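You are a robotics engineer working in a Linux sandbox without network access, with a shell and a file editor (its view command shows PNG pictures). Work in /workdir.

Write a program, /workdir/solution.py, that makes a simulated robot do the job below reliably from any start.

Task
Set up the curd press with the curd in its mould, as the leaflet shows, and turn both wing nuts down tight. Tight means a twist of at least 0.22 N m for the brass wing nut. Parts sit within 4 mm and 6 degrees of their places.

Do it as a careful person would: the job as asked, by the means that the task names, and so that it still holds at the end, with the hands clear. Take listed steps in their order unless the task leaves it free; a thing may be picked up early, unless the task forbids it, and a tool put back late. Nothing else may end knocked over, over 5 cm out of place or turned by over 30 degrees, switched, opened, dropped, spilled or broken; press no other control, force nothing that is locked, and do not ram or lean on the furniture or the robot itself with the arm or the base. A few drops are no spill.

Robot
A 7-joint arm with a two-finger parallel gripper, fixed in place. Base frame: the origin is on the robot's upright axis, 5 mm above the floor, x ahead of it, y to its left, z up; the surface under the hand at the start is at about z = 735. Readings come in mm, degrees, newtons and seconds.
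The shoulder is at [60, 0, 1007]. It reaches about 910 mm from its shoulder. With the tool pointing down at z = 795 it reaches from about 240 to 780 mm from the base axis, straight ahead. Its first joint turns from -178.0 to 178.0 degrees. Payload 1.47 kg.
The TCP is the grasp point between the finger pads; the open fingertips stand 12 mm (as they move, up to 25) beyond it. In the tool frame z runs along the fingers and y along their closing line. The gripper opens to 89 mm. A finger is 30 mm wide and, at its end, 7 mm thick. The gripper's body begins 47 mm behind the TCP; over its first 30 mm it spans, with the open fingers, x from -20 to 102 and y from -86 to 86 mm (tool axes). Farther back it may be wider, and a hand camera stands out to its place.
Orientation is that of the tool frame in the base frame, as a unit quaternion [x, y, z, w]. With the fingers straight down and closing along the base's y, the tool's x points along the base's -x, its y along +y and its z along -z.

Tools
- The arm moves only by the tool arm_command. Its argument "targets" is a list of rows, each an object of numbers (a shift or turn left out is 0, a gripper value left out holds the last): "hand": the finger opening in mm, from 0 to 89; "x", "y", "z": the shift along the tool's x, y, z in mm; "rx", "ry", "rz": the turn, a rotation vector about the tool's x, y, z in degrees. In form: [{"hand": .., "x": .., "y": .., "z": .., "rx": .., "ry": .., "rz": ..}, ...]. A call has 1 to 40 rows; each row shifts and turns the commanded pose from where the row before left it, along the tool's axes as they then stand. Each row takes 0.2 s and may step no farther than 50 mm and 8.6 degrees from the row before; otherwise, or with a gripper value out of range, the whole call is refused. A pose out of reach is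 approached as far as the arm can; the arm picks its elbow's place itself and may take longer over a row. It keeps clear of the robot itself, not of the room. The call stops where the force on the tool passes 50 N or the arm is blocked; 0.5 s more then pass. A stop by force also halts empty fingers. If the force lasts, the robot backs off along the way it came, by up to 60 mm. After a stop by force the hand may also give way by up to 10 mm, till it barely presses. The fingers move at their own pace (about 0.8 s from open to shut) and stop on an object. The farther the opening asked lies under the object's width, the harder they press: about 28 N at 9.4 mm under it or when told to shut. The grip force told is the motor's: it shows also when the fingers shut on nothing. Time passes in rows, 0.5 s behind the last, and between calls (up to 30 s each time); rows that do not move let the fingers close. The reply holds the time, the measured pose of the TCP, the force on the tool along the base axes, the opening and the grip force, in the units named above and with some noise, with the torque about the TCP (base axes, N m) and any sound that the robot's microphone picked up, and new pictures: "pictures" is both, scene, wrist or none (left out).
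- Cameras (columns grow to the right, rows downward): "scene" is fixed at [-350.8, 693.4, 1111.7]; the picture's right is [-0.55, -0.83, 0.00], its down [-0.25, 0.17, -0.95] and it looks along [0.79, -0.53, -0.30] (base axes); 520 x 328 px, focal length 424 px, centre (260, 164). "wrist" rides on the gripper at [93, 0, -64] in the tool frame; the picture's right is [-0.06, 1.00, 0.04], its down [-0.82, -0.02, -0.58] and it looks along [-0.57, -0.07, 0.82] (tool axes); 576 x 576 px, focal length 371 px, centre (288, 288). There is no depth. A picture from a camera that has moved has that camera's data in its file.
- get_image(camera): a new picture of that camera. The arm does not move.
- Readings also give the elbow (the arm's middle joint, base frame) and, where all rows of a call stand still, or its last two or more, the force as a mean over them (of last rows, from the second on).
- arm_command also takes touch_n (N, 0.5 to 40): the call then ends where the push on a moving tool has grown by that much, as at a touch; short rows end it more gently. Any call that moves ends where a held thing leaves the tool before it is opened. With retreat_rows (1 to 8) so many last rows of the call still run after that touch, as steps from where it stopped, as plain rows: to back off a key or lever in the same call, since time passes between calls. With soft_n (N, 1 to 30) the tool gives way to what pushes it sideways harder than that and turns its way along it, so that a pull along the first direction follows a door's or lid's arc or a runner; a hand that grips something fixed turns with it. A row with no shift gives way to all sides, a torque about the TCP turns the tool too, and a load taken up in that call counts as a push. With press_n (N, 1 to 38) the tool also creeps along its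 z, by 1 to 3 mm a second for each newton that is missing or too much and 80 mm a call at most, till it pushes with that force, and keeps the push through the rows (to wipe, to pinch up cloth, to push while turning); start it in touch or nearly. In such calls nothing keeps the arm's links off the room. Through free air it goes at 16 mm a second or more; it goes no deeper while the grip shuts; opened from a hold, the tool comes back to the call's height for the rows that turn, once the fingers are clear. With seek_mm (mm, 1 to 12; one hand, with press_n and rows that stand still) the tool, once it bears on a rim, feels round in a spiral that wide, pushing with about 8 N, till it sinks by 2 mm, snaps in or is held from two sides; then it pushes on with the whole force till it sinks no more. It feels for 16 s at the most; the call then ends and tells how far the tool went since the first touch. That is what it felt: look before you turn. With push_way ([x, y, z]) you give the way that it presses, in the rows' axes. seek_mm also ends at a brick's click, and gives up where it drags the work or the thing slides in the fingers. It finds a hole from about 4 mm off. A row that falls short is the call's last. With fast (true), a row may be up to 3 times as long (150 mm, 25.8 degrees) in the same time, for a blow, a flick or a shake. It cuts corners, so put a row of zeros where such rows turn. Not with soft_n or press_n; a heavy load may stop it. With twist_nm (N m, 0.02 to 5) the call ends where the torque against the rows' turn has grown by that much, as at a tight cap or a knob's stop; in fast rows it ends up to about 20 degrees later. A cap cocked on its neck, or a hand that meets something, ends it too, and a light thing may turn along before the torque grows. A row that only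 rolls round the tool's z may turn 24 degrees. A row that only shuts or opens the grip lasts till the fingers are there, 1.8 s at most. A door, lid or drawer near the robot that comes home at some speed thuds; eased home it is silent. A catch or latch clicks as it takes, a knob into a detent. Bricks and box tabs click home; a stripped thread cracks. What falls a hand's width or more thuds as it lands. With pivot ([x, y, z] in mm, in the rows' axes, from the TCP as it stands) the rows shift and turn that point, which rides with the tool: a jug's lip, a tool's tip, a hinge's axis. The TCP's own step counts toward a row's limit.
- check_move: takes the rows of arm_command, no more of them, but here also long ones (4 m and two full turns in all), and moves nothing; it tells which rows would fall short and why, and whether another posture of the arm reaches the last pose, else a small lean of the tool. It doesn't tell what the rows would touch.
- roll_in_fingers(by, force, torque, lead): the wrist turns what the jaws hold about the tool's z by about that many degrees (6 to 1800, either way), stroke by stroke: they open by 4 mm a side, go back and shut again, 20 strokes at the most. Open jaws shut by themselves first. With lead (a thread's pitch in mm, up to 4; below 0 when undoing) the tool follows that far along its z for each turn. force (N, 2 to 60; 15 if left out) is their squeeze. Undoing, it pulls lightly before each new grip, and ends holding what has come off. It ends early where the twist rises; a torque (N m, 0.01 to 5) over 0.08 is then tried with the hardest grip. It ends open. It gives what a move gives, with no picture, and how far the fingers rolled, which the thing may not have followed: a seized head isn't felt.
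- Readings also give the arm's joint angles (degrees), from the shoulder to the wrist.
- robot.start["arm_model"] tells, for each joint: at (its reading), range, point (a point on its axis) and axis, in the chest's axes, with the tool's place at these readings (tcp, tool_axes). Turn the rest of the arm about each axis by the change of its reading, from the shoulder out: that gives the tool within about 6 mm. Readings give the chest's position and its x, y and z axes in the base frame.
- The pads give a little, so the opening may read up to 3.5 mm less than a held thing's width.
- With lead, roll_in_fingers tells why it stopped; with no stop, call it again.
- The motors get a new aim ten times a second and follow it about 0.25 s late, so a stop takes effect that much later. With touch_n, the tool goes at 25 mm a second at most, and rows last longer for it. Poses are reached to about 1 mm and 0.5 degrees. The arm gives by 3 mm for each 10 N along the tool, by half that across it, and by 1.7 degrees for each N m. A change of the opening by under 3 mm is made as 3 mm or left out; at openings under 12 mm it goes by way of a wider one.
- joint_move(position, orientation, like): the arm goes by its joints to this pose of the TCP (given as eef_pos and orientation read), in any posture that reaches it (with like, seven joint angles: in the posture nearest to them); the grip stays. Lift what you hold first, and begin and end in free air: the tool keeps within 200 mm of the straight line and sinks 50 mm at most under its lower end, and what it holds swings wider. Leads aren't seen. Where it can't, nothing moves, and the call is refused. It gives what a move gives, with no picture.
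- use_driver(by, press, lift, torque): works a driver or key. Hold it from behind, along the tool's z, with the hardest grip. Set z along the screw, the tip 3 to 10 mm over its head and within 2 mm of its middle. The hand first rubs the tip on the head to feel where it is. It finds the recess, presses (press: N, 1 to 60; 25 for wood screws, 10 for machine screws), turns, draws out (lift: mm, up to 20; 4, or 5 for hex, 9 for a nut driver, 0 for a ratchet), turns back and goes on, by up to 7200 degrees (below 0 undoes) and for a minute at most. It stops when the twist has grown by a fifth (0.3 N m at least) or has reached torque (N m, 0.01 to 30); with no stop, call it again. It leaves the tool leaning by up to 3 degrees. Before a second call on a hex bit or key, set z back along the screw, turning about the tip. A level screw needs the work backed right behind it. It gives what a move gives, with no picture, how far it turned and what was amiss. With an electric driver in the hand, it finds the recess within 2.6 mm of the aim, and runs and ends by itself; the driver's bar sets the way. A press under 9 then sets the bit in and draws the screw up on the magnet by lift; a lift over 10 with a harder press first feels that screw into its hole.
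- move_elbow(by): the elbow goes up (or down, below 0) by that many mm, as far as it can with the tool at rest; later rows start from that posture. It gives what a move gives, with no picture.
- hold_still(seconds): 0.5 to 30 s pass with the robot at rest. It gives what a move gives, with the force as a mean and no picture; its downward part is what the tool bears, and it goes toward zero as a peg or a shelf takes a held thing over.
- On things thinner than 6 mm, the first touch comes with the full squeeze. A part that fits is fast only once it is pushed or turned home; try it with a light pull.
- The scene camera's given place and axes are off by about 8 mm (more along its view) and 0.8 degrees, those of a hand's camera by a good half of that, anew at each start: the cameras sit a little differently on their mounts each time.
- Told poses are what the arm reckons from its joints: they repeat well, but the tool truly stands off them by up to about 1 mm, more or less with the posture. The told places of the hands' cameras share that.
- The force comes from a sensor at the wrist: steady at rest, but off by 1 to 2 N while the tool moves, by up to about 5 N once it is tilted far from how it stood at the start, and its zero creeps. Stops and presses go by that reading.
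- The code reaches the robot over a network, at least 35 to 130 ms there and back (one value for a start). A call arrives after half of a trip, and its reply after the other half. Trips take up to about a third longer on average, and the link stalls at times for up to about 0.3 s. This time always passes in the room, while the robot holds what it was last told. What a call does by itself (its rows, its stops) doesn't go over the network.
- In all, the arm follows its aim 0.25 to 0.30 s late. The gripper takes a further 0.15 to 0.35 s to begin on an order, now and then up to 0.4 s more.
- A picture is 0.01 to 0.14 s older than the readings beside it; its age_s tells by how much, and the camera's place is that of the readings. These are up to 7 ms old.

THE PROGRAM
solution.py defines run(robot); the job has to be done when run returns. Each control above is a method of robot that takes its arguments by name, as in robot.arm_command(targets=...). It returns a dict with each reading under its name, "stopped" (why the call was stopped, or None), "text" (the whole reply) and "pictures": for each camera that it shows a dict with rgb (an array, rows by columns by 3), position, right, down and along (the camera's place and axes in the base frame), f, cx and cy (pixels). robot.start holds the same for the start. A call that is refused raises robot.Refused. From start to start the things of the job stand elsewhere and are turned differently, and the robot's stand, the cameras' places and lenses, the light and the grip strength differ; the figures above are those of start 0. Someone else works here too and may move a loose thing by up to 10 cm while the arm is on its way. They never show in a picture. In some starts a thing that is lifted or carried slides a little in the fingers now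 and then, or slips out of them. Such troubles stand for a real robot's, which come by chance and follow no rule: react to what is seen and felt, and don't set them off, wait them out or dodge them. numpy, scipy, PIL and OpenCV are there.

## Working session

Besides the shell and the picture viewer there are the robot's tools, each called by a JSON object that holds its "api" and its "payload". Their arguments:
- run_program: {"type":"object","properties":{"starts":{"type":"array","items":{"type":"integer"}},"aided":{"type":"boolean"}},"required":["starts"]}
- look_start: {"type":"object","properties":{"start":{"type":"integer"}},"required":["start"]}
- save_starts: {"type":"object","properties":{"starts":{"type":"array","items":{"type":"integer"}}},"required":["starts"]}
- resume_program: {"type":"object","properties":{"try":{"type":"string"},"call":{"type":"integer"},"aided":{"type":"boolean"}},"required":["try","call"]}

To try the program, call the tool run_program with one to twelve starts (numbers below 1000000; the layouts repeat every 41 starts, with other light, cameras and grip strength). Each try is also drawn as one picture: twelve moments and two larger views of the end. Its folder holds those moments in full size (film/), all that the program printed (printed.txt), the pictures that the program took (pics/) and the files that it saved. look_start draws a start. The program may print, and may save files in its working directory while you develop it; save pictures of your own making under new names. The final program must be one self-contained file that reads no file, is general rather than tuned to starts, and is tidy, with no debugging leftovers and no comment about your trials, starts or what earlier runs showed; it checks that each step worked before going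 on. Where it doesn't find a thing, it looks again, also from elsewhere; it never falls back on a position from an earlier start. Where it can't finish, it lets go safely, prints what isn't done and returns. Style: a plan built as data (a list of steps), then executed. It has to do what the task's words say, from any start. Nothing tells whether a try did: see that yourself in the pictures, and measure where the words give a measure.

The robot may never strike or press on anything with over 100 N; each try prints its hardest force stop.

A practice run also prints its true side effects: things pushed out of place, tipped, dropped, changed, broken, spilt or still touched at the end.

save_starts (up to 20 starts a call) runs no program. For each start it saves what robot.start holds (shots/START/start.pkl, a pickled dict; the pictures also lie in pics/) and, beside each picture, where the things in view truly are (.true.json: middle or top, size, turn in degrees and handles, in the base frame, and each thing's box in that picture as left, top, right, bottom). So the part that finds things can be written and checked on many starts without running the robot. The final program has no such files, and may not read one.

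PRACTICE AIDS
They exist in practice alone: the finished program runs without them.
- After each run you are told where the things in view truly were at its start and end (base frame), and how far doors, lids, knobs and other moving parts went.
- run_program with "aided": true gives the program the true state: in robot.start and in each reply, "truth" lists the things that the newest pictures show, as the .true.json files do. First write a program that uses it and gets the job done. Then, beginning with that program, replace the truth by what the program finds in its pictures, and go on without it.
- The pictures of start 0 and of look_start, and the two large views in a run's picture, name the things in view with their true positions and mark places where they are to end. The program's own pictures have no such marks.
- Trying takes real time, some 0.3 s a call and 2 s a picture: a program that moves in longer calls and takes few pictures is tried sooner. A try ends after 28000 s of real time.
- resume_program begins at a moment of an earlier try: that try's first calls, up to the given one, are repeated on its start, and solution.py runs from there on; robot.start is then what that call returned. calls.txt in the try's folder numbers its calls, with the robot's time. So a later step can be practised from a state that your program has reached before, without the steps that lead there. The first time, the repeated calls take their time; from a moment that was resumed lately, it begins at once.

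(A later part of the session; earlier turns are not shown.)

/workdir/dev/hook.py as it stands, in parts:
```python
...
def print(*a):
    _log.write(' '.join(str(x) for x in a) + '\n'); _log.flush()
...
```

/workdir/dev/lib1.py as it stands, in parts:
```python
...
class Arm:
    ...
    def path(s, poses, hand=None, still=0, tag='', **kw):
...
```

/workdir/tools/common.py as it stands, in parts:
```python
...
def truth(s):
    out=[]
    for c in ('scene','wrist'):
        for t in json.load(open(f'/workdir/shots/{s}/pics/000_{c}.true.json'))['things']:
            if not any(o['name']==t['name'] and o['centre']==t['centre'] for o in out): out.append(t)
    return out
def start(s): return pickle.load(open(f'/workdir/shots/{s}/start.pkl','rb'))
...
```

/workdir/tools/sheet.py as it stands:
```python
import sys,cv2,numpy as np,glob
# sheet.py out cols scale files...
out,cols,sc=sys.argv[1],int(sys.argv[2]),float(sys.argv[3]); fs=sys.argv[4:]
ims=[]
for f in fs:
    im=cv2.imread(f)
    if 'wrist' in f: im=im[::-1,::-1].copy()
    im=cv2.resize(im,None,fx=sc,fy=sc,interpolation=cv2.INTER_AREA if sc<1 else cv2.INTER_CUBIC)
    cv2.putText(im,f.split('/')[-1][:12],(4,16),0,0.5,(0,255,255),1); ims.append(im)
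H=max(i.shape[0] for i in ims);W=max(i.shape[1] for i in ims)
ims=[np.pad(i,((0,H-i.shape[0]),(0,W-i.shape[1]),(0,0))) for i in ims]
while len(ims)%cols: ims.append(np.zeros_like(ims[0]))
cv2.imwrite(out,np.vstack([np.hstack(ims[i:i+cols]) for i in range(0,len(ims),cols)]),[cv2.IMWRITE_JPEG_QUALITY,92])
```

```bash
cd /workdir && cat src/3_vision.py
```

```text
# ---------------------------------------------------------------- the hand camera

# Ranges of log(red / green), log(blue / green) and log(green), each less the table's.
COLOURS = {
    "table": ((-0.07, 0.05), (-0.14, 0.08), (-1.0, 0.7)),
    "wood": ((0.2, 0.65), (-1.3, -0.17), (-1.6, 0.7)),
    "brass": ((0.1, 0.6), (-4.0, -0.4), (-1.8, 0.9)),
    "cream": ((0.07, 0.24), (-0.55, -0.07), (-0.55, 1.0)),
    "white": ((0.055, 0.24), (-0.06, 0.25), (-0.45, 1.0)),
    "steel": ((0.055, 0.28), (-0.3, 0.2), (-1.7, 0.7)),
    "blue": ((-4.0, -0.2), (0.2, 1.5), (-1.8, 0.7)),
    "black": ((-0.5, 0.7), (-0.6, 0.7), (-6.0, -1.05)),
}


def tip_reach(gap):
    """How far the fingertips stand beyond the TCP; they swing on 55 mm links."""
    return np.sqrt(55.0 ** 2 - (gap / 2 - 9) ** 2) - 30


def finger_solids(gap):
    """The fingers and their links as convex pieces in the tool frame."""
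    tip, inner = tip_reach(gap), gap / 2
    pieces = [lattice((-15, 15), (inner, inner + 7), (tip - 16, tip)),
              lattice((-15, 15), (inner, inner + 13), (tip - 50, tip - 14)),
              np.vstack([lattice((-15, 15), (inner + 2, inner + 20), (tip - 42,)),
                         lattice((-15, 15), (min(inner, 25), inner + 48), (tip - 75,))])]
    return [piece * [1, side, 1] for piece in pieces for side in (-1, 1)]


def sample(image, pixels):
    """The image at fractional pixels of any array shape; zero outside the image."""
    grid = np.asarray(pixels, np.float32)
    values = cv2.remap(image, grid.reshape(len(grid), -1, 2), None, cv2.INTER_LINEAR)
    return values.reshape(grid.shape[:-1] + image.shape[2:])


def commonest(tones, guess):
    """The tone at the peak of the hue's density that lies nearest to the guess."""
    for width in (0.08, 0.06, 0.04, 0.03, 0.03):
        near = norm(tones[:, :2] - guess[:2]) < width
        if near.sum() > 200:
            guess = np.median(tones[near], axis=0)
    return guess


@dataclass
class Camera:
    """What is learnt of the hand camera: how far it sits off its told place, and its tint."""
    correction: np.ndarray = field(default_factory=lambda: np.eye(4))
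    table_tone: np.ndarray = None


class View:
    """One picture of the hand camera, with the pose of the tool."""

    def __init__(self, camera, picture, tool, gap):
        self.camera, self.tool, self.gap = camera, tool, gap
        self.rgb = np.ascontiguousarray(picture["rgb"], np.uint8)
        self.focal = picture["f"]
        self.centre = np.array([picture["cx"], picture["cy"]]) - 0.5
        axes = np.column_stack([picture[name] for name in ("right", "down", "along")])
        self.told = shift(*picture["position"]) @ turn(*rotation_vector(axes))
        self.log = np.log(self.rgb.astype(np.float32) + 6)
        self.tones = self.log[..., [0, 2, 1]] - self.log[..., 1:2] * np.float32([1, 1, 0])
        self._likeness = {}

    @property
    def pose(self):
        return self.told @ self.camera.correction

    def project(self, points):
        local = apply(inverse(self.pose), points)
        pixels = self.focal * local[..., :2] / np.maximum(local[..., 2:], 1) + self.centre
        return np.clip(pixels, -5000, 5000)

    def cover(self, solids, margin=0):
        """The mask of convex solids, grown by a margin in pixels."""
        mask = np.zeros(self.rgb.shape[:2], np.uint8)
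        for solid in solids:
            hull = cv2.convexHull(np.round(self.project(solid) * 8).astype(np.int32))
            cv2.fillConvexPoly(mask, hull, 1, shift=3)
        return cv2.dilate(mask, np.ones((2 * margin + 1,) * 2, np.uint8))

    def fingers(self, margin):
        return self.cover([apply(self.tool, solid) for solid in finger_solids(self.gap)], margin)

    @cached_property
    def clear(self):
        """1 where the fingers don't hide the scene."""
        mask = 1 - self.fingers(5).astype(np.float32)
        return np.pad(mask[3:-3, 3:-3], 3)

    @cached_property
    def table_tone(self):
        return commonest(self.tones[::3, ::3].reshape(-1, 3), self.camera.table_tone)

    def likeness(self, colour):
        """For each pixel, from 0 to 1, how much it looks like that colour."""
        if colour not in self._likeness:
            tones = cv2.GaussianBlur(self.tones, (0, 0), 0.7) - np.float32(self.table_tone)
            low, high = np.float32(COLOURS[colour]).T
            inside = np.minimum(tones - low, high - tones) / np.float32([0.04, 0.08, 0.3])
            self._likeness[colour] = np.clip(inside + 0.5, 0, 1).prod(axis=2)
        return self._likeness[colour]


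def match_features(views):
    """Matched features: the told camera poses (n, 2, 4, 4) and the rays in them (n, 2, 3)."""
    sift = cv2.SIFT_create(700, contrastThreshold=0.02, enable_precise_upscale=True)
    found = []
    for view in views:
        grey = cv2.cvtColor(view.rgb, cv2.COLOR_RGB2GRAY)
        keys, descriptors = sift.detectAndCompute(grey, 1 - view.fingers(25))
        if len(keys) > 2:
            flat = (np.array([key.pt for key in keys]) - view.centre) / view.focal
            found.append((view.told, unit(np.c_[flat, np.ones(len(flat))]), descriptors))
    poses, rays = [], []
    for (pose_a, rays_a, a), (pose_b, rays_b, b) in itertools.combinations(found, 2):
        for best, second in cv2.BFMatcher().knnMatch(a, b, k=2):
            if best.distance < 0.75 * second.distance:
                poses.append((pose_a, pose_b))
                rays.append((rays_a[best.queryIdx], rays_b[best.trainIdx]))
    if len(poses) < 50:
        raise Trouble("the hand camera's pictures have too little in common")
    return np.array(poses), np.array(rays)


def calibrate(camera, views):
    """Find how the camera truly sits on the hand. Gives the points that were seen twice."""
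    def correction(x):
        return shift(*x[:3]) @ turn(*x[3:])

    def sightlines(x, chosen):
        true = poses[chosen] @ correction(x)
        return true[..., :3, 3], np.einsum("nkij,nkj->nki", true[..., :3, :3], rays[chosen])

    def misses(x, chosen):
        starts, ways = sightlines(x, chosen)
        normals = np.cross((starts[:, 1] - starts[:, 0])[:, None], ways)
        return views[0].focal * (normals[:, 0] * ways[:, 1]).sum(1) / (norm(norm(normals)) + 1e-6)

    poses, rays = match_features(views)
    x, everything, usual = np.zeros(6), slice(None), np.repeat([8.0, 1.0], 3)
    for limit in (12, 4, 1.5):
        chosen = abs(misses(x, everything)) < limit
        x = least_squares(lambda y: np.r_[misses(y, chosen), y / usual], x,
                          loss="soft_l1", f_scale=limit / 5).x
    camera.correction = correction(x)

    starts, ways = sightlines(x, abs(misses(x, everything)) < 1)
    normal = np.cross(ways[:, 0], ways[:, 1])
    depth = (np.cross(starts[:, 1] - starts[:, 0], ways[:, 1]) * normal).sum(1)
    depth /= norm(normal) ** 2 + 1e-12
    return (starts[:, 0] + ways[:, 0] * depth[:, None])[(norm(normal) > 0.15) & (depth > 100)]


def outline(view, solids, spacing=4.0):
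    """Points on the outline that convex solids make in a view, and its outward normals there."""
    flats = [view.project(solid).astype(np.float32) for solid in solids]
    orders = [cv2.convexHull(flat, returnPoints=False)[:, 0] for flat in flats]
    hulls = [flat[order] for flat, order in zip(flats, orders)]
    sides = [np.roll(hull, -1, axis=0) - hull for hull in hulls]
    outward = [unit(side[:, ::-1] * [1, -1]) for side in sides]
    points, normals = [], []
    for k, solid in enumerate(solids):
        ends = np.r_[0, np.cumsum(norm(sides[k]))]
        count = int(np.clip(ends[-1] / spacing, 24, 160))
        place = np.interp((np.arange(count) + 0.5) / count * ends[-1], ends, np.arange(len(ends)))
        index = np.minimum(place.astype(int), len(sides[k]) - 1)
        share = (place - index)[:, None]
        corners = solid[orders[k]]
        here = corners[index] * (1 - share) + np.roll(corners, -1, axis=0)[index] * share
        pixels, bare = view.project(here), np.ones(count, bool)
        for other in set(range(len(solids))) - {k}:
            bare &= ((pixels[:, None] - hulls[other]) * outward[other]).sum(2).max(1) > 1.5
        points.append(here[bare])
        normals.append(outward[k][index][bare])
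    return np.vstack(points), np.vstack(normals)


def rim_normals(view, rim):
    pixels = view.project(rim)
    return unit((np.roll(pixels, -1, axis=0) - np.roll(pixels, 1, axis=0))[:, ::-1] * [1, -1])


def find_edges(view, clear, points, normals, reach, colour=None):
    """How many pixels along its normal each point's edge lies, and how sure that is.

    With a colour, edges that have it on their inner side alone count most.
    """
    offsets = np.arange(-np.ceil(reach) - 3, np.ceil(reach) + 3.1, 0.5)
    lines = view.project(points)[:, None] + offsets[:, None] * normals[:, None]
    profile = sample(view.rgb.astype(np.float32), lines)
    strength = norm(profile[:, 8:-4] - profile[:, 4:-8])
    strength /= 25 + np.median(profile[..., 1], axis=1, keepdims=True)
    merit = np.minimum(strength, 0.25) + 0.3 * strength
    if colour:
        like = sample(view.likeness(colour), lines)
        merit *= np.clip(like[:, :-12] - like[:, 12:], 0.05, 1)
    seen = sample(clear, lines) > 0.99
    merit *= seen[:, :-12] * seen[:, 12:] * np.exp(-0.7 * (offsets[6:-6] / reach) ** 2)
    rows = np.arange(len(points))[:, None]
    best = merit.argmax(axis=1)[:, None]
    around = np.clip(best + np.arange(-3, 4), 0, merit.shape[1] - 1)
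    peak = strength[rows, around]
    peak = np.maximum(peak - 0.6 * peak.max(axis=1, keepdims=True), 1e-9)
    found = (peak * offsets[6:-6][around]).sum(1) / peak.sum(1)
    return found, np.minimum(merit[rows, best][:, 0] / 0.2, 1) * seen[:, len(offsets) // 2]


def fit(shape, pose, scale, views, freedom, axes=np.eye(4), reaches=(8, 4, 2, 2), masks=None):
    """Move a shape till its edges lie on those in the views. Gives its pose and scale.

    The freedom tells how far it may be off: three shifts and three turns in the given axes,
    and the scale in percent. Masks, one for each view, are 0 where it is hidden.
    """
    free = np.flatnonzero(freedom)
    stiffness = 1 / np.asarray(freedom, float)[free]
    pivot = moved_to(axes, apply(pose, shape.points.mean(axis=0) * scale))
    masks = masks or [view.clear for view in views]

    def change(x):
        grown = np.diag([1 + x[6] / 100] * 3 + [1])
        return pivot @ shift(*x[:3]) @ turn(*x[3:6]) @ grown @ inverse(pivot)

    x = np.zeros(7)
    for reach in reaches:
        placed = change(x) @ pose
        nudges = [change(x + 0.1 * np.eye(7)[k]) @ inverse(change(x)) for k in free]
        slopes, errors, weights = [], [], []
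        for view, mask in zip(views, masks):
            solids = [apply(placed, solid * scale) for solid in shape.solids]
            edges = [(*outline(view, solids), shape.colour)]
            for rim in (apply(placed, rim * scale) for rim in shape.rims):
                edges.append((rim, rim_normals(view, rim), None))
            for points, normals, colour in edges:
                error, weight = find_edges(view, mask, points, normals, reach, colour)
                moved = view.project(np.array([apply(nudge, points) for nudge in nudges]))
                slopes.append(((moved - view.project(points)) * normals).sum(2).T / 0.1)
                errors.append(error)
                weights.append(weight)
        slopes, errors, weights = np.vstack(slopes), np.hstack(errors), np.hstack(weights)
        step = np.zeros(len(free))
        for width in (reach, reach / 2, reach / 3, reach / 4):
            weighted = slopes.T * weights / (1 + ((errors - slopes @ step) / width) ** 2)
            step = np.linalg.solve(weighted @ slopes + np.diag(stiffness ** 2),
                                   weighted @ errors - stiffness ** 2 * x[free])
        x[free] += step
    growth = 1 + x[6] / 100
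    return change(x) @ pose @ np.diag([1 / growth] * 3 + [1]), scale * growth


def agreement(shape, pose, scale, views, masks=None):
    """The share of the outline with the shape's colour inside and not outside; None if unseen."""
    shares = []
    for view, mask in zip(views, masks or [view.clear for view in views]):
        points, normals = outline(view, [apply(pose, solid * scale) for solid in shape.solids])
        lines = view.project(points)[:, None] + np.array([[-2.0], [3.0]]) * normals[:, None]
        seen = (sample(mask, lines) > 0.99).all(axis=1)
        if seen.mean() > (0.2 if shape in (BASE, BAR) else 0.4):
            like = sample(view.likeness(shape.colour), lines)[seen]
            shares.append(like[:, 0] * (1 - like[:, 1]))
    return np.hstack(shares).mean() if shares else None


def evidence(views, colour, grid):
    """How much of a colour the views show, on average, at each point of a grid."""
    total = count = 0
    for view in views:
        pixels = view.project(grid)
        seen = sample(view.clear, pixels)
        total, count = total + seen * sample(view.likeness(colour), pixels), count + seen
    return total / np.maximum(count, 1)


def level_grid(frame, half_x, half_y, cell):
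    """A grid of points in a frame's xy plane; columns run along x."""
    x, y = np.meshgrid(np.arange(-half_x, half_x, cell), np.arange(-half_y, half_y, cell))
    return apply(frame, np.dstack([x, y, np.zeros_like(x)]))


def footprint_kernel(solids, cell):
    """A filter that answers to the solids, seen from above, on a bare background."""
    half = int(norm(np.vstack(solids)[:, :2]).max() / cell) + 7
    body = np.zeros((2 * half + 1,) * 2, np.uint8)
    for solid in solids:
        hull = cv2.convexHull(np.round((solid[:, :2] / cell + half) * 8).astype(np.int32))
        cv2.fillConvexPoly(body, hull, 1, shift=3)
    away = cv2.distanceTransform(1 - body, cv2.DIST_L2, 3)
    band = (away > 1) & (away < 6)
    return np.float32(body / body.sum() - band / band.sum())
```

```bash
cd /workdir && cat tools/build.sh dev/hook.py tools/common.py tools/t1.py dev/lib1.py dev/s1.py; ls tools dev runs
```

```text
#!/bin/bash
cd /workdir; python3 - "$@" <<'P'
import glob,sys
s='\n\n'.join(open(f).read() for f in sorted(glob.glob('src/*.py')))
open('dev/main.py','w').write(s)
for a in sys.argv[1:]:
    if a!='dev': s+='\n\n'+open(a).read()
if len(sys.argv)>1: s+=open('dev/hook.py').read()
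open('solution.py','w').write(s)
P


# ---- development hook (not part of the final program)
import pickle as _pk, time as _tm, traceback as _tb
_log = open('log.txt', 'w')
def print(*a):
    _log.write(' '.join(str(x) for x in a) + '\n'); _log.flush()
class _Rec:
    def __init__(s, r):
        s._r = r; s.start = r.start; s.Refused = r.Refused; s._n = 0; s._f = open('rec.pkl', 'wb'); s._put('start', {}, r.start); s.truth = r.start.get('truth')
    def _put(s, name, kw, rep):
        d = dict(rep); d['pictures'] = {c: {k: (v if k != 'rgb' else int(v.astype(np.int64).sum())) for k, v in p.items()} for c, p in rep.get('pictures', {}).items()}
        _pk.dump((name, kw, d), s._f); s._f.flush()
    def __getattr__(s, name):
        f = getattr(s._r, name)
        def call(**kw):
            rep = f(**kw); s._n += 1; s._put(name, kw, rep); s.truth = rep.get('truth')
            if 'eef_pos' in rep:
                o = {k: v for k, v in kw.items() if k not in ('targets', 'position', 'orientation', 'like')}
                x = {k: v for k, v in rep.items() if 'sound' in k or 'heard' in k or 'went' in k}
                print(f"  #{s._n} t{rep['time']}", rep['eef_pos'], 'F', rep.get('mean force', rep['force']), 'Tz', rep['wrist_torque'][2], 'gap', rep['finger_gap'], rep['finger_force'], [int(j) for j in rep['joint angles']], o or '', (rep['stopped'] or '').split(';')[0].replace('the force on the tool changed by as much as was asked', 'TOUCH'), x or '')
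            return rep
        return call
_run = run
def run(robot):
    try: _run(_Rec(robot))
    except Exception:
        print('CRASH', _tb.format_exc()); raise
    print('cpu', _tm.process_time())
import json,pickle,glob,os,numpy as np
def truth(s):
    out=[]
    for c in ('scene','wrist'):
        for t in json.load(open(f'/workdir/shots/{s}/pics/000_{c}.true.json'))['things']:
            if not any(o['name']==t['name'] and o['centre']==t['centre'] for o in out): out.append(t)
    return out
def start(s): return pickle.load(open(f'/workdir/shots/{s}/start.pkl','rb'))
import cv2
from scipy.spatial.transform import Rotation as Rot
class Cam:
    def __init__(s,f,x=np.zeros(6)):
        j=json.load(open(f[:-3]+'json')); s.im=cv2.imread(f)
        R=Rot.from_matrix(np.array([j['right'],j['down'],j['along']]).T).as_matrix()
        x=np.array(x,float)
        s.p=np.array(j['position'])+R@x[:3]; s.R=R@Rot.from_rotvec(np.radians(x[3:6])).as_matrix(); s.f=j['f']; s.c=np.array([j['cx'],j['cy']])-0.5
    def proj(s,X):
        q=(np.array(X,float)-s.p)@s.R; return s.f*q[...,:2]/q[...,2:]+s.c
    def ray(s,uv):
        uv=(np.array(uv,float)-s.c)/s.f; return np.concatenate([uv,np.ones_like(uv[...,:1])],-1)@s.R.T
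    def plane(s,uv,z):
        r=s.ray(uv); return s.p+r*((z-s.p[2])/r[...,2:])
    def ortho(s,c,z,half,k=4,ang=0):
        g=(np.arange(int(2*half*k))+0.5)/k-half; U,V=np.meshgrid(g,-g); a=np.radians(ang)
        X=np.stack([c[0]+U*np.cos(a)-V*np.sin(a),c[1]+U*np.sin(a)+V*np.cos(a),np.full_like(U,z)],-1); uv=s.proj(X).astype(np.float32)
        return cv2.remap(s.im,uv[...,0],uv[...,1],cv2.INTER_CUBIC)
def circle(c,r,z,n=90):
    a=np.linspace(0,2*np.pi,n,endpoint=False); return np.c_[c[0]+r*np.cos(a),c[1]+r*np.sin(a),np.full(n,z)]
def crop(cam,X,pts,half,k):
    c=np.round(cam.proj(X)).astype(int); im=np.pad(cam.im,((600,600),(600,600),(0,0)))[c[1]+600-half:c[1]+600+half,c[0]+600-half:c[0]+600+half]
    im=cv2.resize(im,None,fx=k,fy=k,interpolation=cv2.INTER_CUBIC)
    for u in cam.proj(pts) if len(pts) else []:
        q=((u-c+half+0.5)*k-0.5); cv2.circle(im,(int(round(q[0])),int(round(q[1]))),1,(0,0,255),-1)
    return im[::-1,::-1]
def load_run(d):
    """list of (name, kw, reply) with rgb restored"""
    pics={}
    for f in sorted(glob.glob(d+'/pics/*.png')):
        if f.endswith(('wrist.png','scene.png')):
            im=cv2.imread(f)[...,::-1].copy(); pics[int(im.astype(np.int64).sum())]=im
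    out=[]; fh=open(d+'/rec.pkl','rb')
    while True:
        try: n,kw,r=pickle.load(fh)
        except EOFError: break
        for c in list(r['pictures']):
            im=pics.get(r['pictures'][c]['rgb'])
            r['pictures'][c]['rgb']=im if im is not None else np.full((576,576,3),128,np.uint8)
        out.append((n,kw,r))
    return out
import sys,time; sys.path[:0]=['/workdir/tools','/workdir/dev']
from common import load_run,glob,Rot
from main import *
np.set_printoptions(precision=2,suppress=True,linewidth=200)
def views_of(d,cam):
    V=[]
    for n,kw,r in load_run(d):
        if 'wrist' in r['pictures'] and 'eef_pos' in r:
            T=shift(*r['eef_pos']); T[:3,:3]=Rot.from_quat(r['orientation']).as_matrix()
            v=View(cam,r['pictures']['wrist'],T,r['finger_gap']); v.truth=r.get('truth'); V.append(v)
    return V
if __name__=='__main__':
  ims=[]
  for d in sorted(glob.glob('runs/012*')):
    if d.endswith('14'): continue
    cam=Camera(); V=views_of(d,cam); t=time.time(); P=calibrate(cam,V); t=time.time()-t
    g=level_grid(shift(400,150,740),750,900,5); r=norm(g[...,:2])
    tones=np.vstack([sample(v.tones,v.project(g))[(sample(v.clear,v.project(g))>.99)&(r>400)&(r<800)] for v in V])
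    tones=tones[tones[:,2]>4.2]; gr=tones[:,0]+.3*tones[:,1]
    cam.table_tone=commonest(tones,np.median(tones[gr<np.percentile(gr,20)],axis=0))
    tb=[t for v in V for t in v.truth if 'base' in t['name']][0]
    T=shift(*tb['centre'][:2],tb['foot_top_z'][0])@turn(z=tb['yaw'])
    p,s=fit(BASE,moved_to(T,origin(T)*[1,1,0]+[3,3,740]),1.,V,[20,20,20,0,0,10,10],reaches=(16,12,8,4,2,2))
    print(d[-7:],origin(cam.correction),rotation_vector(cam.correction),'t%.1f'%t,len(P),cam.table_tone,'base',origin(p)-origin(T),'%.1f %.1f %.2f'%(wrap(azimuth(p[:3,0])-tb['yaw']),s*250-tb['size'][0],agreement(BASE,p,s,V)))
    e=evidence(V,'table',g); im=cv2.cvtColor((e*255).astype(np.uint8),cv2.COLOR_GRAY2BGR)
    for q in P[P[:,2]>755]: cv2.circle(im,(int((q[0]+350)/5),int((q[1]+750)/5)),0,(0,int(np.clip(q[2]-755,0,255)),255))
    ims.append(im)
  ims.append(ims[0]*0); cv2.imwrite('pics/a.jpg',np.vstack([np.hstack(ims[:6]),np.hstack(ims[6:])]))
import numpy as np, cv2, pickle, json
from scipy.spatial.transform import Rotation as Rot
SH = np.array([60., 0, 1007]); UP = np.array([0, 0, 1.])
def rz(a): return Rot.from_euler('z', a, degrees=True).as_matrix()
def rv(v): return Rot.from_rotvec(np.radians(v)).as_matrix()
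def wrap(a): return (a + 180) % 360 - 180
def dirv(a): return np.array([np.cos(np.radians(a)), np.sin(np.radians(a)), 0])
def bearing(p): return np.degrees(np.arctan2(p[1] - SH[1], p[0] - SH[0]))
DOWN = np.diag([1., -1, -1])
def tool(az, lean=0.):
    """camera side towards az; fingertips leaned towards the camera side"""
    return rz(az) @ DOWN @ rv([0, lean, 0])
def polar(p, R):
    b = bearing(p); L = rz(-b) @ R; z = L[:, 2]
    ax = np.cross(-UP, z); n = np.linalg.norm(ax)
    lean = ax / max(n, 1e-9) * np.degrees(np.arctan2(n, -z[2])); x = rv(-lean) @ L[:, 0]
    return np.array([np.hypot(*(p - SH)[:2]), b, p[2], lean[0], lean[1], np.degrees(np.arctan2(x[1], x[0]))])
def unpolar(q):
    p = SH + q[0] * dirv(q[1]); p[2] = q[2]
    return p, rz(q[1]) @ rv([q[3], q[4], 0]) @ rz(q[5]) @ DOWN
class Arm:
    def __init__(s, robot):
        s.r = robot; s.take(robot.start)
    def take(s, r):
        s.last = r
        s.p = np.array(r['eef_pos'], float); s.R = Rot.from_quat(r['orientation']).as_matrix()
        return r
    def show(s, tag=''):
        r = s.last
        extra = {k: v for k, v in r.items() if k not in ('stopped', 'text', 'time', 'eef_pos', 'orientation', 'force', 'wrist_torque', 'finger_gap', 'finger_force', 'joint angles', 'elbow', "joints allow a turn about the tool's z of", 'chest position', 'chest axes', 'truth', 'pictures', 'arm_model')}
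        print(tag, r['eef_pos'], 'F', r['force'], 'T', r['wrist_torque'], 'gap', r['finger_gap'], r['finger_force'], r['stopped'] or '', [int(j) for j in r['joint angles']], 't', r['time'], extra or '')
    def path(s, poses, hand=None, still=0, tag='', **kw):
        rows = []; p0, R0 = s.p, s.R
        for p, R in poses:
            rows.append(dict(zip(('x', 'y', 'z', 'rx', 'ry', 'rz'), map(float, (*(R0.T @ (p - p0)), *np.degrees(Rot.from_matrix(R0.T @ R).as_rotvec()))))))
            p0, R0 = p, R
        rows += [{'x': 0.} for _ in range(still)]
        if hand is not None: rows[0]['hand'] = float(hand)
        while rows:
            k = dict(kw)
            if len(rows) > 40: k.pop('pictures', None)
            r = s.take(s.r.arm_command(targets=rows[:40], **k)); rows = rows[40:]
            if r['stopped']: break
        s.show(f"{tag} err {np.round(s.p - p0, 1)} {np.round(np.degrees(Rot.from_matrix(s.R @ R0.T).as_rotvec()), 1)}")
        return r
    def go(s, p=None, R=None, step=40., turn=8., **kw):
        p = s.p if p is None else np.array(p, float); R = s.R if R is None else R
        w = Rot.from_matrix(s.R.T @ R).as_rotvec()
        n = max(1, int(np.ceil(max(np.linalg.norm(p - s.p) / step, np.degrees(np.linalg.norm(w)) / turn))))
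        return s.path([(s.p + (p - s.p) * t, s.R @ Rot.from_rotvec(w * t).as_matrix()) for t in np.arange(1, n + 1) / n], **kw)
    def swing(s, p, R, **kw):
        a, b = polar(s.p, s.R), polar(np.array(p, float), R); d = abs(b - a)
        n = int(max(np.linalg.norm([d[0], d[2], np.radians(d[1]) * max(a[0], b[0])]) / 42, (abs((b - a)[1] + (b - a)[5]) + np.hypot(d[3], d[4]) + .5*d[1]) / 7.5)) + 1
        return s.path([unpolar(a + (b - a) * t) for t in np.arange(1, n + 1) / n], **kw)
    def hand(s, w, **kw):
        s.take(s.r.arm_command(targets=[{'hand': float(w)}, {'x': 0.}, {'x': 0.}], **kw)); s.show(f'hand {w}')
    def z(s, z, **kw): return s.go([s.p[0], s.p[1], z], **kw)
    def over(s, p, R, z=1030, **kw):
        if s.p[2] < z - 5: s.z(z)
        s.swing([p[0], p[1], z], R, **kw)
    def fine(s, p, R, **kw):
        s.go(p, R); s.go(p, R, **kw)
def look_pose(target, dist, R, off=(0, -.1)):
    d = np.array([-0.57, -0.07, 0.82]) + off[0] * np.array([-0.06, 1, 0.04]) + off[1] * np.array([-0.82, -0.02, -0.58]); d /= np.linalg.norm(d)
    return np.array(target) - R @ (np.array([93, 0, -64.]) + dist * d), R
def tr(a, *names):
    for t in a.last['truth']:
        if any(n in t['name'] for n in names): print('   TRUE', t['name'], t['centre'], t['size'], t['yaw'], t['tilt'], t['foot_top_z'], {k: v for k, v in t.items() if k not in ('name', 'centre', 'size', 'yaw', 'tilt', 'foot_top_z', 'box')} or '')
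_log = open('log.txt', 'w')
def print(*a):
    _log.write(' '.join(str(x) for x in a) + '\n'); _log.flush()
def get(a, name, near=None):
    ts = [t for t in a.last['truth'] if name in t['name']]
    if near is not None: ts.sort(key=lambda t: np.linalg.norm(np.array(t['centre'][:2]) - near[:2]))
    t = ts[0]
    return np.array([*t['centre'][:2], t['foot_top_z'][0]]), t
def run(robot):
    a = Arm(robot); a.show = lambda *x: None
    B = get(a, 'base')[0]; B[2] = 740
    a.z(1110)
    for b in (-35, -13, 9, 31, 53, 75, 97):
        p = SH + 450 * dirv(b); p[2] = 1120
        a.swing(p, tool(b, 40), pictures='wrist')
    b = bearing(B)
    for az, lean in ((150, 0), (80, 20), (0, 40), (-80, 20), (-150, 0)):
        p, R = look_pose(B + [0, 0, 130], 330, tool(b + az, lean), (0, -.2)); p[2] = max(p[2], 1085)
        a.swing(p, R, pictures='wrist')
dev:
e1.py
e2.py
e3.py
e4.py
e5.py
e6.py
hook.py
lib0.py
lib1.py
main.py
s1.py

runs:
002_start1
005_start0
006_start0
007_start0
008_start0
009_start0
010_start0
011_start0
012_start1
012_start11
012_start14
012_start16
012_start2
012_start20
012_start22
012_start23
012_start4
012_start6
012_start7
012_start8

tools:
build.sh
calib0.py
common.py
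l.sh
layouts.py
log.sh
sheet.py
t1.py
```

```bash
cd /workdir && cat dev/e3.py dev/e5.py dev/e6.py; cat tools/layouts.py; ls start0/pics shots/0 shots/0/pics runs/012_start1 runs/012_start1/pics | head -80
```

```text
def run(robot):
    a = Arm(robot)
    Z = 735
    B = np.array([465.5, 148, Z + 40])
    def reach(c, off, R, w, name):
        c = np.array(c, float)
        a.over(c + off, R, hand=w)
        a.go(c + off + [0, 0, 60], R, pictures='wrist')
        g = get(a, name, c)[0] + off
        a.go(g + [0, 0, 45], R)
        a.fine(g, R)
    def pick(c, off, R, w, name, shut=0):
        reach(c, off, R, w, name)
        a.hand(shut, pictures='wrist'); tr(a, name)
        a.z(1030, pictures='wrist'); tr(a, name)
    def put(g, R, w, name, up=15, depth=8, n=3):
        a.over(g, R)
        a.fine(g + [0, 0, up], R, pictures='wrist'); tr(a, name)
        a.go(g - [0, 0, depth], R, step=2, touch_n=n); tr(a, name)
        a.hand(w, pictures='wrist'); tr(a, name)
        a.z(a.p[2] + 60, pictures='wrist'); tr(a, name)
    D = np.array([274., 255, Z])
    R0 = tool(-40)
    off = lambda R0: 55.8 * R0[:, 1] + [0, 0, 33.5]
    R = R0 @ rv([9, 0, 0])
    pick(D, off(R0), R, 16, 'dish')
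    R0 = tool(-56 - 20)
    put(B + off(R0), R0 @ rv([9, 0, 0]), 14, 'dish')
    RP = tool(-10)
    pick([264., 520, 741], np.array([0, 0, 66]), tool(60), 89, 'mould', 55)
    put(B + [0, 0, 69], RP, 80, 'mould')
    reach([199., 385, Z], np.array([0, 0, 41]), tool(60), 80, 'round curd')
    for w in (64, 60, 56.8, 61, 56.4, 61, 56, 61, 55.7): a.hand(w)
    a.z(a.p[2] + 10, step=3, still=3); tr(a, 'round curd')
    a.z(1030, pictures='wrist', step=25); tr(a, 'round curd')
    a.over(B, RP); a.fine(B + [0, 0, 69 + 41 + 6], RP, pictures='wrist'); tr(a, 'round curd', 'mould')
    a.go(B + [0, 0, 69 + 15], RP, step=2, touch_n=3, pictures='wrist'); tr(a, 'round curd')
    a.hand(70, pictures='wrist'); tr(a, 'round curd')
    a.z(a.p[2] + 60, pictures='wrist')
    pick([147., 494, Z], np.array([0, 0, 46]), tool(60), 45, 'follower')
    put(B + [0, 0, 6 + 42 + 46], RP, 32, 'follower', up=28)
    pick([388., 22, Z], np.array([0, 0, 51]), tool(-120), 65, 'pusher')
    put(B + [0, 0, 6 + 42 + 38 + 51], RP, 60, 'pusher', up=8, depth=30)
    a.z(1030, pictures='both'); tr(a, 'dish', 'mould', 'curd', 'foll')
def run(robot):
    a = Arm(robot)
    Z = 735
    N = np.array([562., -192, Z]); ax = dirv(163); G = N + 8.5 * ax + [0, 0, 8.5]
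    th = 57; R = tool(-17, th)
    g = np.array([-15 + 5.3, 0, 23.4 - 4.8])
    a.over(N, R, hand=56)
    a.go(G - R @ g + [0, 0, 50], R, pictures='wrist'); tr(a, 'wing')
    a.fine(G - R @ g + [0, 0, 10], R)
    a.go(G - R @ g - [0, 0, 8], R, step=1, touch_n=3, pictures='wrist')
    a.fine(G - R @ g, R)
    a.hand(0, pictures='wrist'); tr(a, 'wing')
    a.z(a.p[2] + 40, pictures='wrist'); tr(a, 'wing')
    R = tool(-17, th - 90)
    G = N + [0, 0, 20]
    a.go(G - R @ g + [0, 0, 30], R, pictures='wrist'); tr(a, 'wing')
    a.go(G - R @ g - [0, 0, 8], R, step=2, touch_n=2, pictures='wrist'); tr(a, 'wing')
    a.hand(56, pictures='wrist'); tr(a, 'wing')
    a.z(a.p[2] + 40)
    R = tool(-17)
    a.go(N + [0, 0, 70], R, pictures='wrist'); tr(a, 'wing')
    N = get(a, 'wing', N)[0]
    a.fine(N + [0, 0, 34], R)
    a.hand(0, pictures='wrist'); tr(a, 'wing')
    a.hand(56)
    R = tool(73)
    a.fine(N + [0, 0, 30], R); a.hand(25)
    a.hand(0, pictures='wrist'); tr(a, 'wing')
    ROD = np.array([513.4, 77.6, 938])
    a.over(ROD, R)
    a.fine(ROD + [0, 0, 36], R, pictures='wrist'); tr(a, 'wing')
    a.go(ROD + [0, 0, 15], R, step=1, touch_n=3, pictures='wrist'); tr(a, 'wing')
    a.take(robot.roll_in_fingers(by=360, lead=1.25, force=30)); a.show('roll'); print(a.last['text'].split('time:')[0])
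    a.take(robot.get_image(camera='wrist')); tr(a, 'wing')
def run(robot):
    a = Arm(robot)
    def T(): 
        tr(a, 'base'); print('   NUT', get(a, 'wing', a.p)[1])
    a.go(still=5, press_n=5, seek_mm=3, pictures='wrist'); T()
    def roll(deg, lead=0., **kw):
        n = int(np.ceil(abs(deg) / 20))
        a.take(robot.arm_command(targets=[{'rz': deg / n, 'z': lead * deg / 360 / n}] * n, **kw)); a.show('roll')
    roll(180, 1.25, twist_nm=0.3, pictures='wrist'); T()
    for i in range(14):
        a.hand(56); roll(-180); a.hand(0)
        roll(180, 1.25, twist_nm=0.3); T()
        if a.last['stopped']: break
    a.hand(56, pictures='wrist'); T()
import sys; sys.path.insert(0,'tools')
from common import *
import cv2
col={'curd press base':(40,120,180),'steel drip dish':(150,150,150),'white mould':(0,0,255),'round curd':(0,200,200),'blue follower disc':(255,100,0),'wooden pusher block':(0,130,255),'pressure bar':(0,100,200),'black spacer':(0,0,0),'brass wing nut':(200,0,200)}
def draw(s,W=330):
    im=np.full((W,W,3),255,np.uint8); k=W/1500
    P=lambda x,y:(int(W*0.6-y*k),int(W*0.8-x*k))
    cv2.circle(im,P(0,0),int(780*k),(200,200,200),1);cv2.circle(im,P(0,0),4,(0,0,0),-1)
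    for t in truth(s):
        c=np.array(t['centre'][:2]);a=np.radians(t['yaw']);R=np.array([[np.cos(a),-np.sin(a)],[np.sin(a),np.cos(a)]])
        sx,sy=t['size'][:2]
        cl=col.get(t['name'],(0,160,0))
        if sx==sy: cv2.circle(im,P(*c),int(sx/2*k),cl,1)
        else: cv2.polylines(im,[np.array([P(*(c+R@np.array([i*sx/2,j*sy/2]))) for i,j in((1,1),(1,-1),(-1,-1),(-1,1))])],True,cl,1)
    e=start(s)['eef_pos'];cv2.drawMarker(im,P(e[0],e[1]),(0,0,255),cv2.MARKER_CROSS,6)
    cv2.putText(im,str(s),(5,20),0,0.6,(0,0,0),1);im[-1]=0;im[:,-1]=0
    return im
for n,(a,b) in enumerate([(0,20),(20,40)]):
    ims=[draw(s) for s in range(a,b)]
    cv2.imwrite(f'pics/lay{n}.png',np.vstack([np.hstack(ims[i:i+5]) for i in range(0,20,5)]))
runs/012_start1:
calls.txt
film
film.png
log.txt
pics
printed.txt
rec.pkl
solution.py

runs/012_start1/pics:
000_scene.json
000_scene.png
000_wrist.json
000_wrist.png
004_wrist.json
004_wrist.png
005_wrist.json
005_wrist.png
006_wrist.json
006_wrist.png
007_wrist.json
007_wrist.png
009_wrist.json
009_wrist.png
010_wrist.json
010_wrist.png
011_wrist.json
011_wrist.png
012_wrist.json
012_wrist.png
014_wrist.json
014_wrist.png
015_wrist.json
015_wrist.png
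017_wrist.json
017_wrist.png
018_wrist.json
018_wrist.png

shots/0:
pics
start.pkl

shots/0/pics:
000_scene.json
000_scene.png
000_scene.true.json
000_wrist.json
000_wrist.png
000_wrist.true.json

start0/pics:
000_scene.json
000_scene.png
000_wrist.json
000_wrist.png
```

```bash
cd /workdir && python3 tools/sheet.py pics/a.jpg 6 0.55 runs/012_start20/pics/*wrist.png && python3 -c "
import sys; sys.path.insert(0,'tools')
from common import *
for t in truth(20): print({k:v for k,v in t.items() if k!='box'})
print(start(20)['arm_model'])
"
```

```text
{'name': 'curd press base', 'centre': [415.0, -81.0, 853.0], 'size': [257.0, 175.0, 208.0], 'yaw': -177.0, 'tilt': 0, 'foot_top_z': [749.0, 957.0]}
{'name': 'steel drip dish', 'centre': [437.0, 139.0, 760.0], 'size': [113.0, 113.0, 23.0], 'yaw': -96.0, 'tilt': 0, 'foot_top_z': [749.0, 771.0]}
{'name': 'white mould', 'centre': [357.0, 265.0, 783.0], 'size': [69.0, 69.0, 68.0], 'yaw': -107.0, 'tilt': 0, 'foot_top_z': [749.0, 817.0]}
{'name': 'round curd', 'centre': [609.0, 394.0, 770.0], 'size': [60.0, 60.0, 43.0], 'yaw': 101.0, 'tilt': 0, 'foot_top_z': [749.0, 792.0]}
{'name': 'blue follower disc', 'centre': [352.0, 374.0, 768.0], 'size': [60.0, 60.0, 39.0], 'yaw': -44.0, 'tilt': 0, 'foot_top_z': [749.0, 788.0]}
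{'name': 'wooden pusher block', 'centre': [402.0, -410.0, 772.0], 'size': [44.0, 44.0, 47.0], 'yaw': 119.0, 'tilt': 0, 'foot_top_z': [749.0, 796.0]}
{'name': 'pressure bar', 'centre': [539.0, -284.0, 758.0], 'size': [230.0, 37.0, 18.0], 'yaw': 5.0, 'tilt': 0, 'foot_top_z': [749.0, 767.0]}
{'name': 'black spacer', 'centre': [348.0, -218.0, 758.0], 'size': [23.0, 23.0, 18.0], 'yaw': -144.0, 'tilt': 0, 'foot_top_z': [749.0, 767.0]}
{'name': 'black spacer', 'centre': [518.0, -231.0, 758.0], 'size': [23.0, 23.0, 18.0], 'yaw': 175.0, 'tilt': 0, 'foot_top_z': [749.0, 767.0]}
{'name': 'brass wing nut', 'centre': [380.0, -339.0, 758.0], 'size': [45.0, 17.0, 24.0], 'yaw': -103.0, 'tilt': 90, 'foot_top_z': [749.0, 766.0]}
{'name': 'brass wing nut', 'centre': [476.0, -419.0, 758.0], 'size': [45.0, 17.0, 24.0], 'yaw': -108.0, 'tilt': 90, 'foot_top_z': [749.0, 766.0]}
{'name': 'leaflet', 'centre': [712.0, 11.0, 885.0], 'size': [430.0, 197.0, 272.0], 'yaw': -86.0, 'tilt': 0, 'foot_top_z': [749.0, 1020.0]}
{'at': [-38.3, -19.27, 9.11, 117.43, 3.06, 81.65, 149.86], 'range': [[-175.0, 175.0], [-116.0, 118.0], [-175.0, 175.0], [-3.0, 181.0], [-175.0, 175.0], [-95.0, 178.0], [-175.0, 175.0]], 'point': [[60.0, 0.0, 0.0], [60.0, 0.0, 0.0], [-15.9, 59.9, 276.6], [27.7, 36.1, 293.7], [332.5, -136.1, 320.4], [332.5, -136.1, 320.4], [398.2, -174.2, 223.3]], 'axis': [[0.0, 0.0, 1.0], [0.6198, 0.7848, 0.0], [-0.259, 0.2045, 0.944], [0.4946, 0.8675, -0.0523], [0.8557, -0.4966, -0.1456], [0.5021, 0.8648, 0.0006], [-0.0001, 0.0007, -1.0]], 'slides': [False, False, False, False, False, False, False], 'tcp': [398.2, -174.1, 73.5], 'tool_axes': [[-1.0, -0.0002, 0.0001], [-0.0002, 1.0, 0.0007], [-0.0001, 0.0007, -1.0]]}
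```

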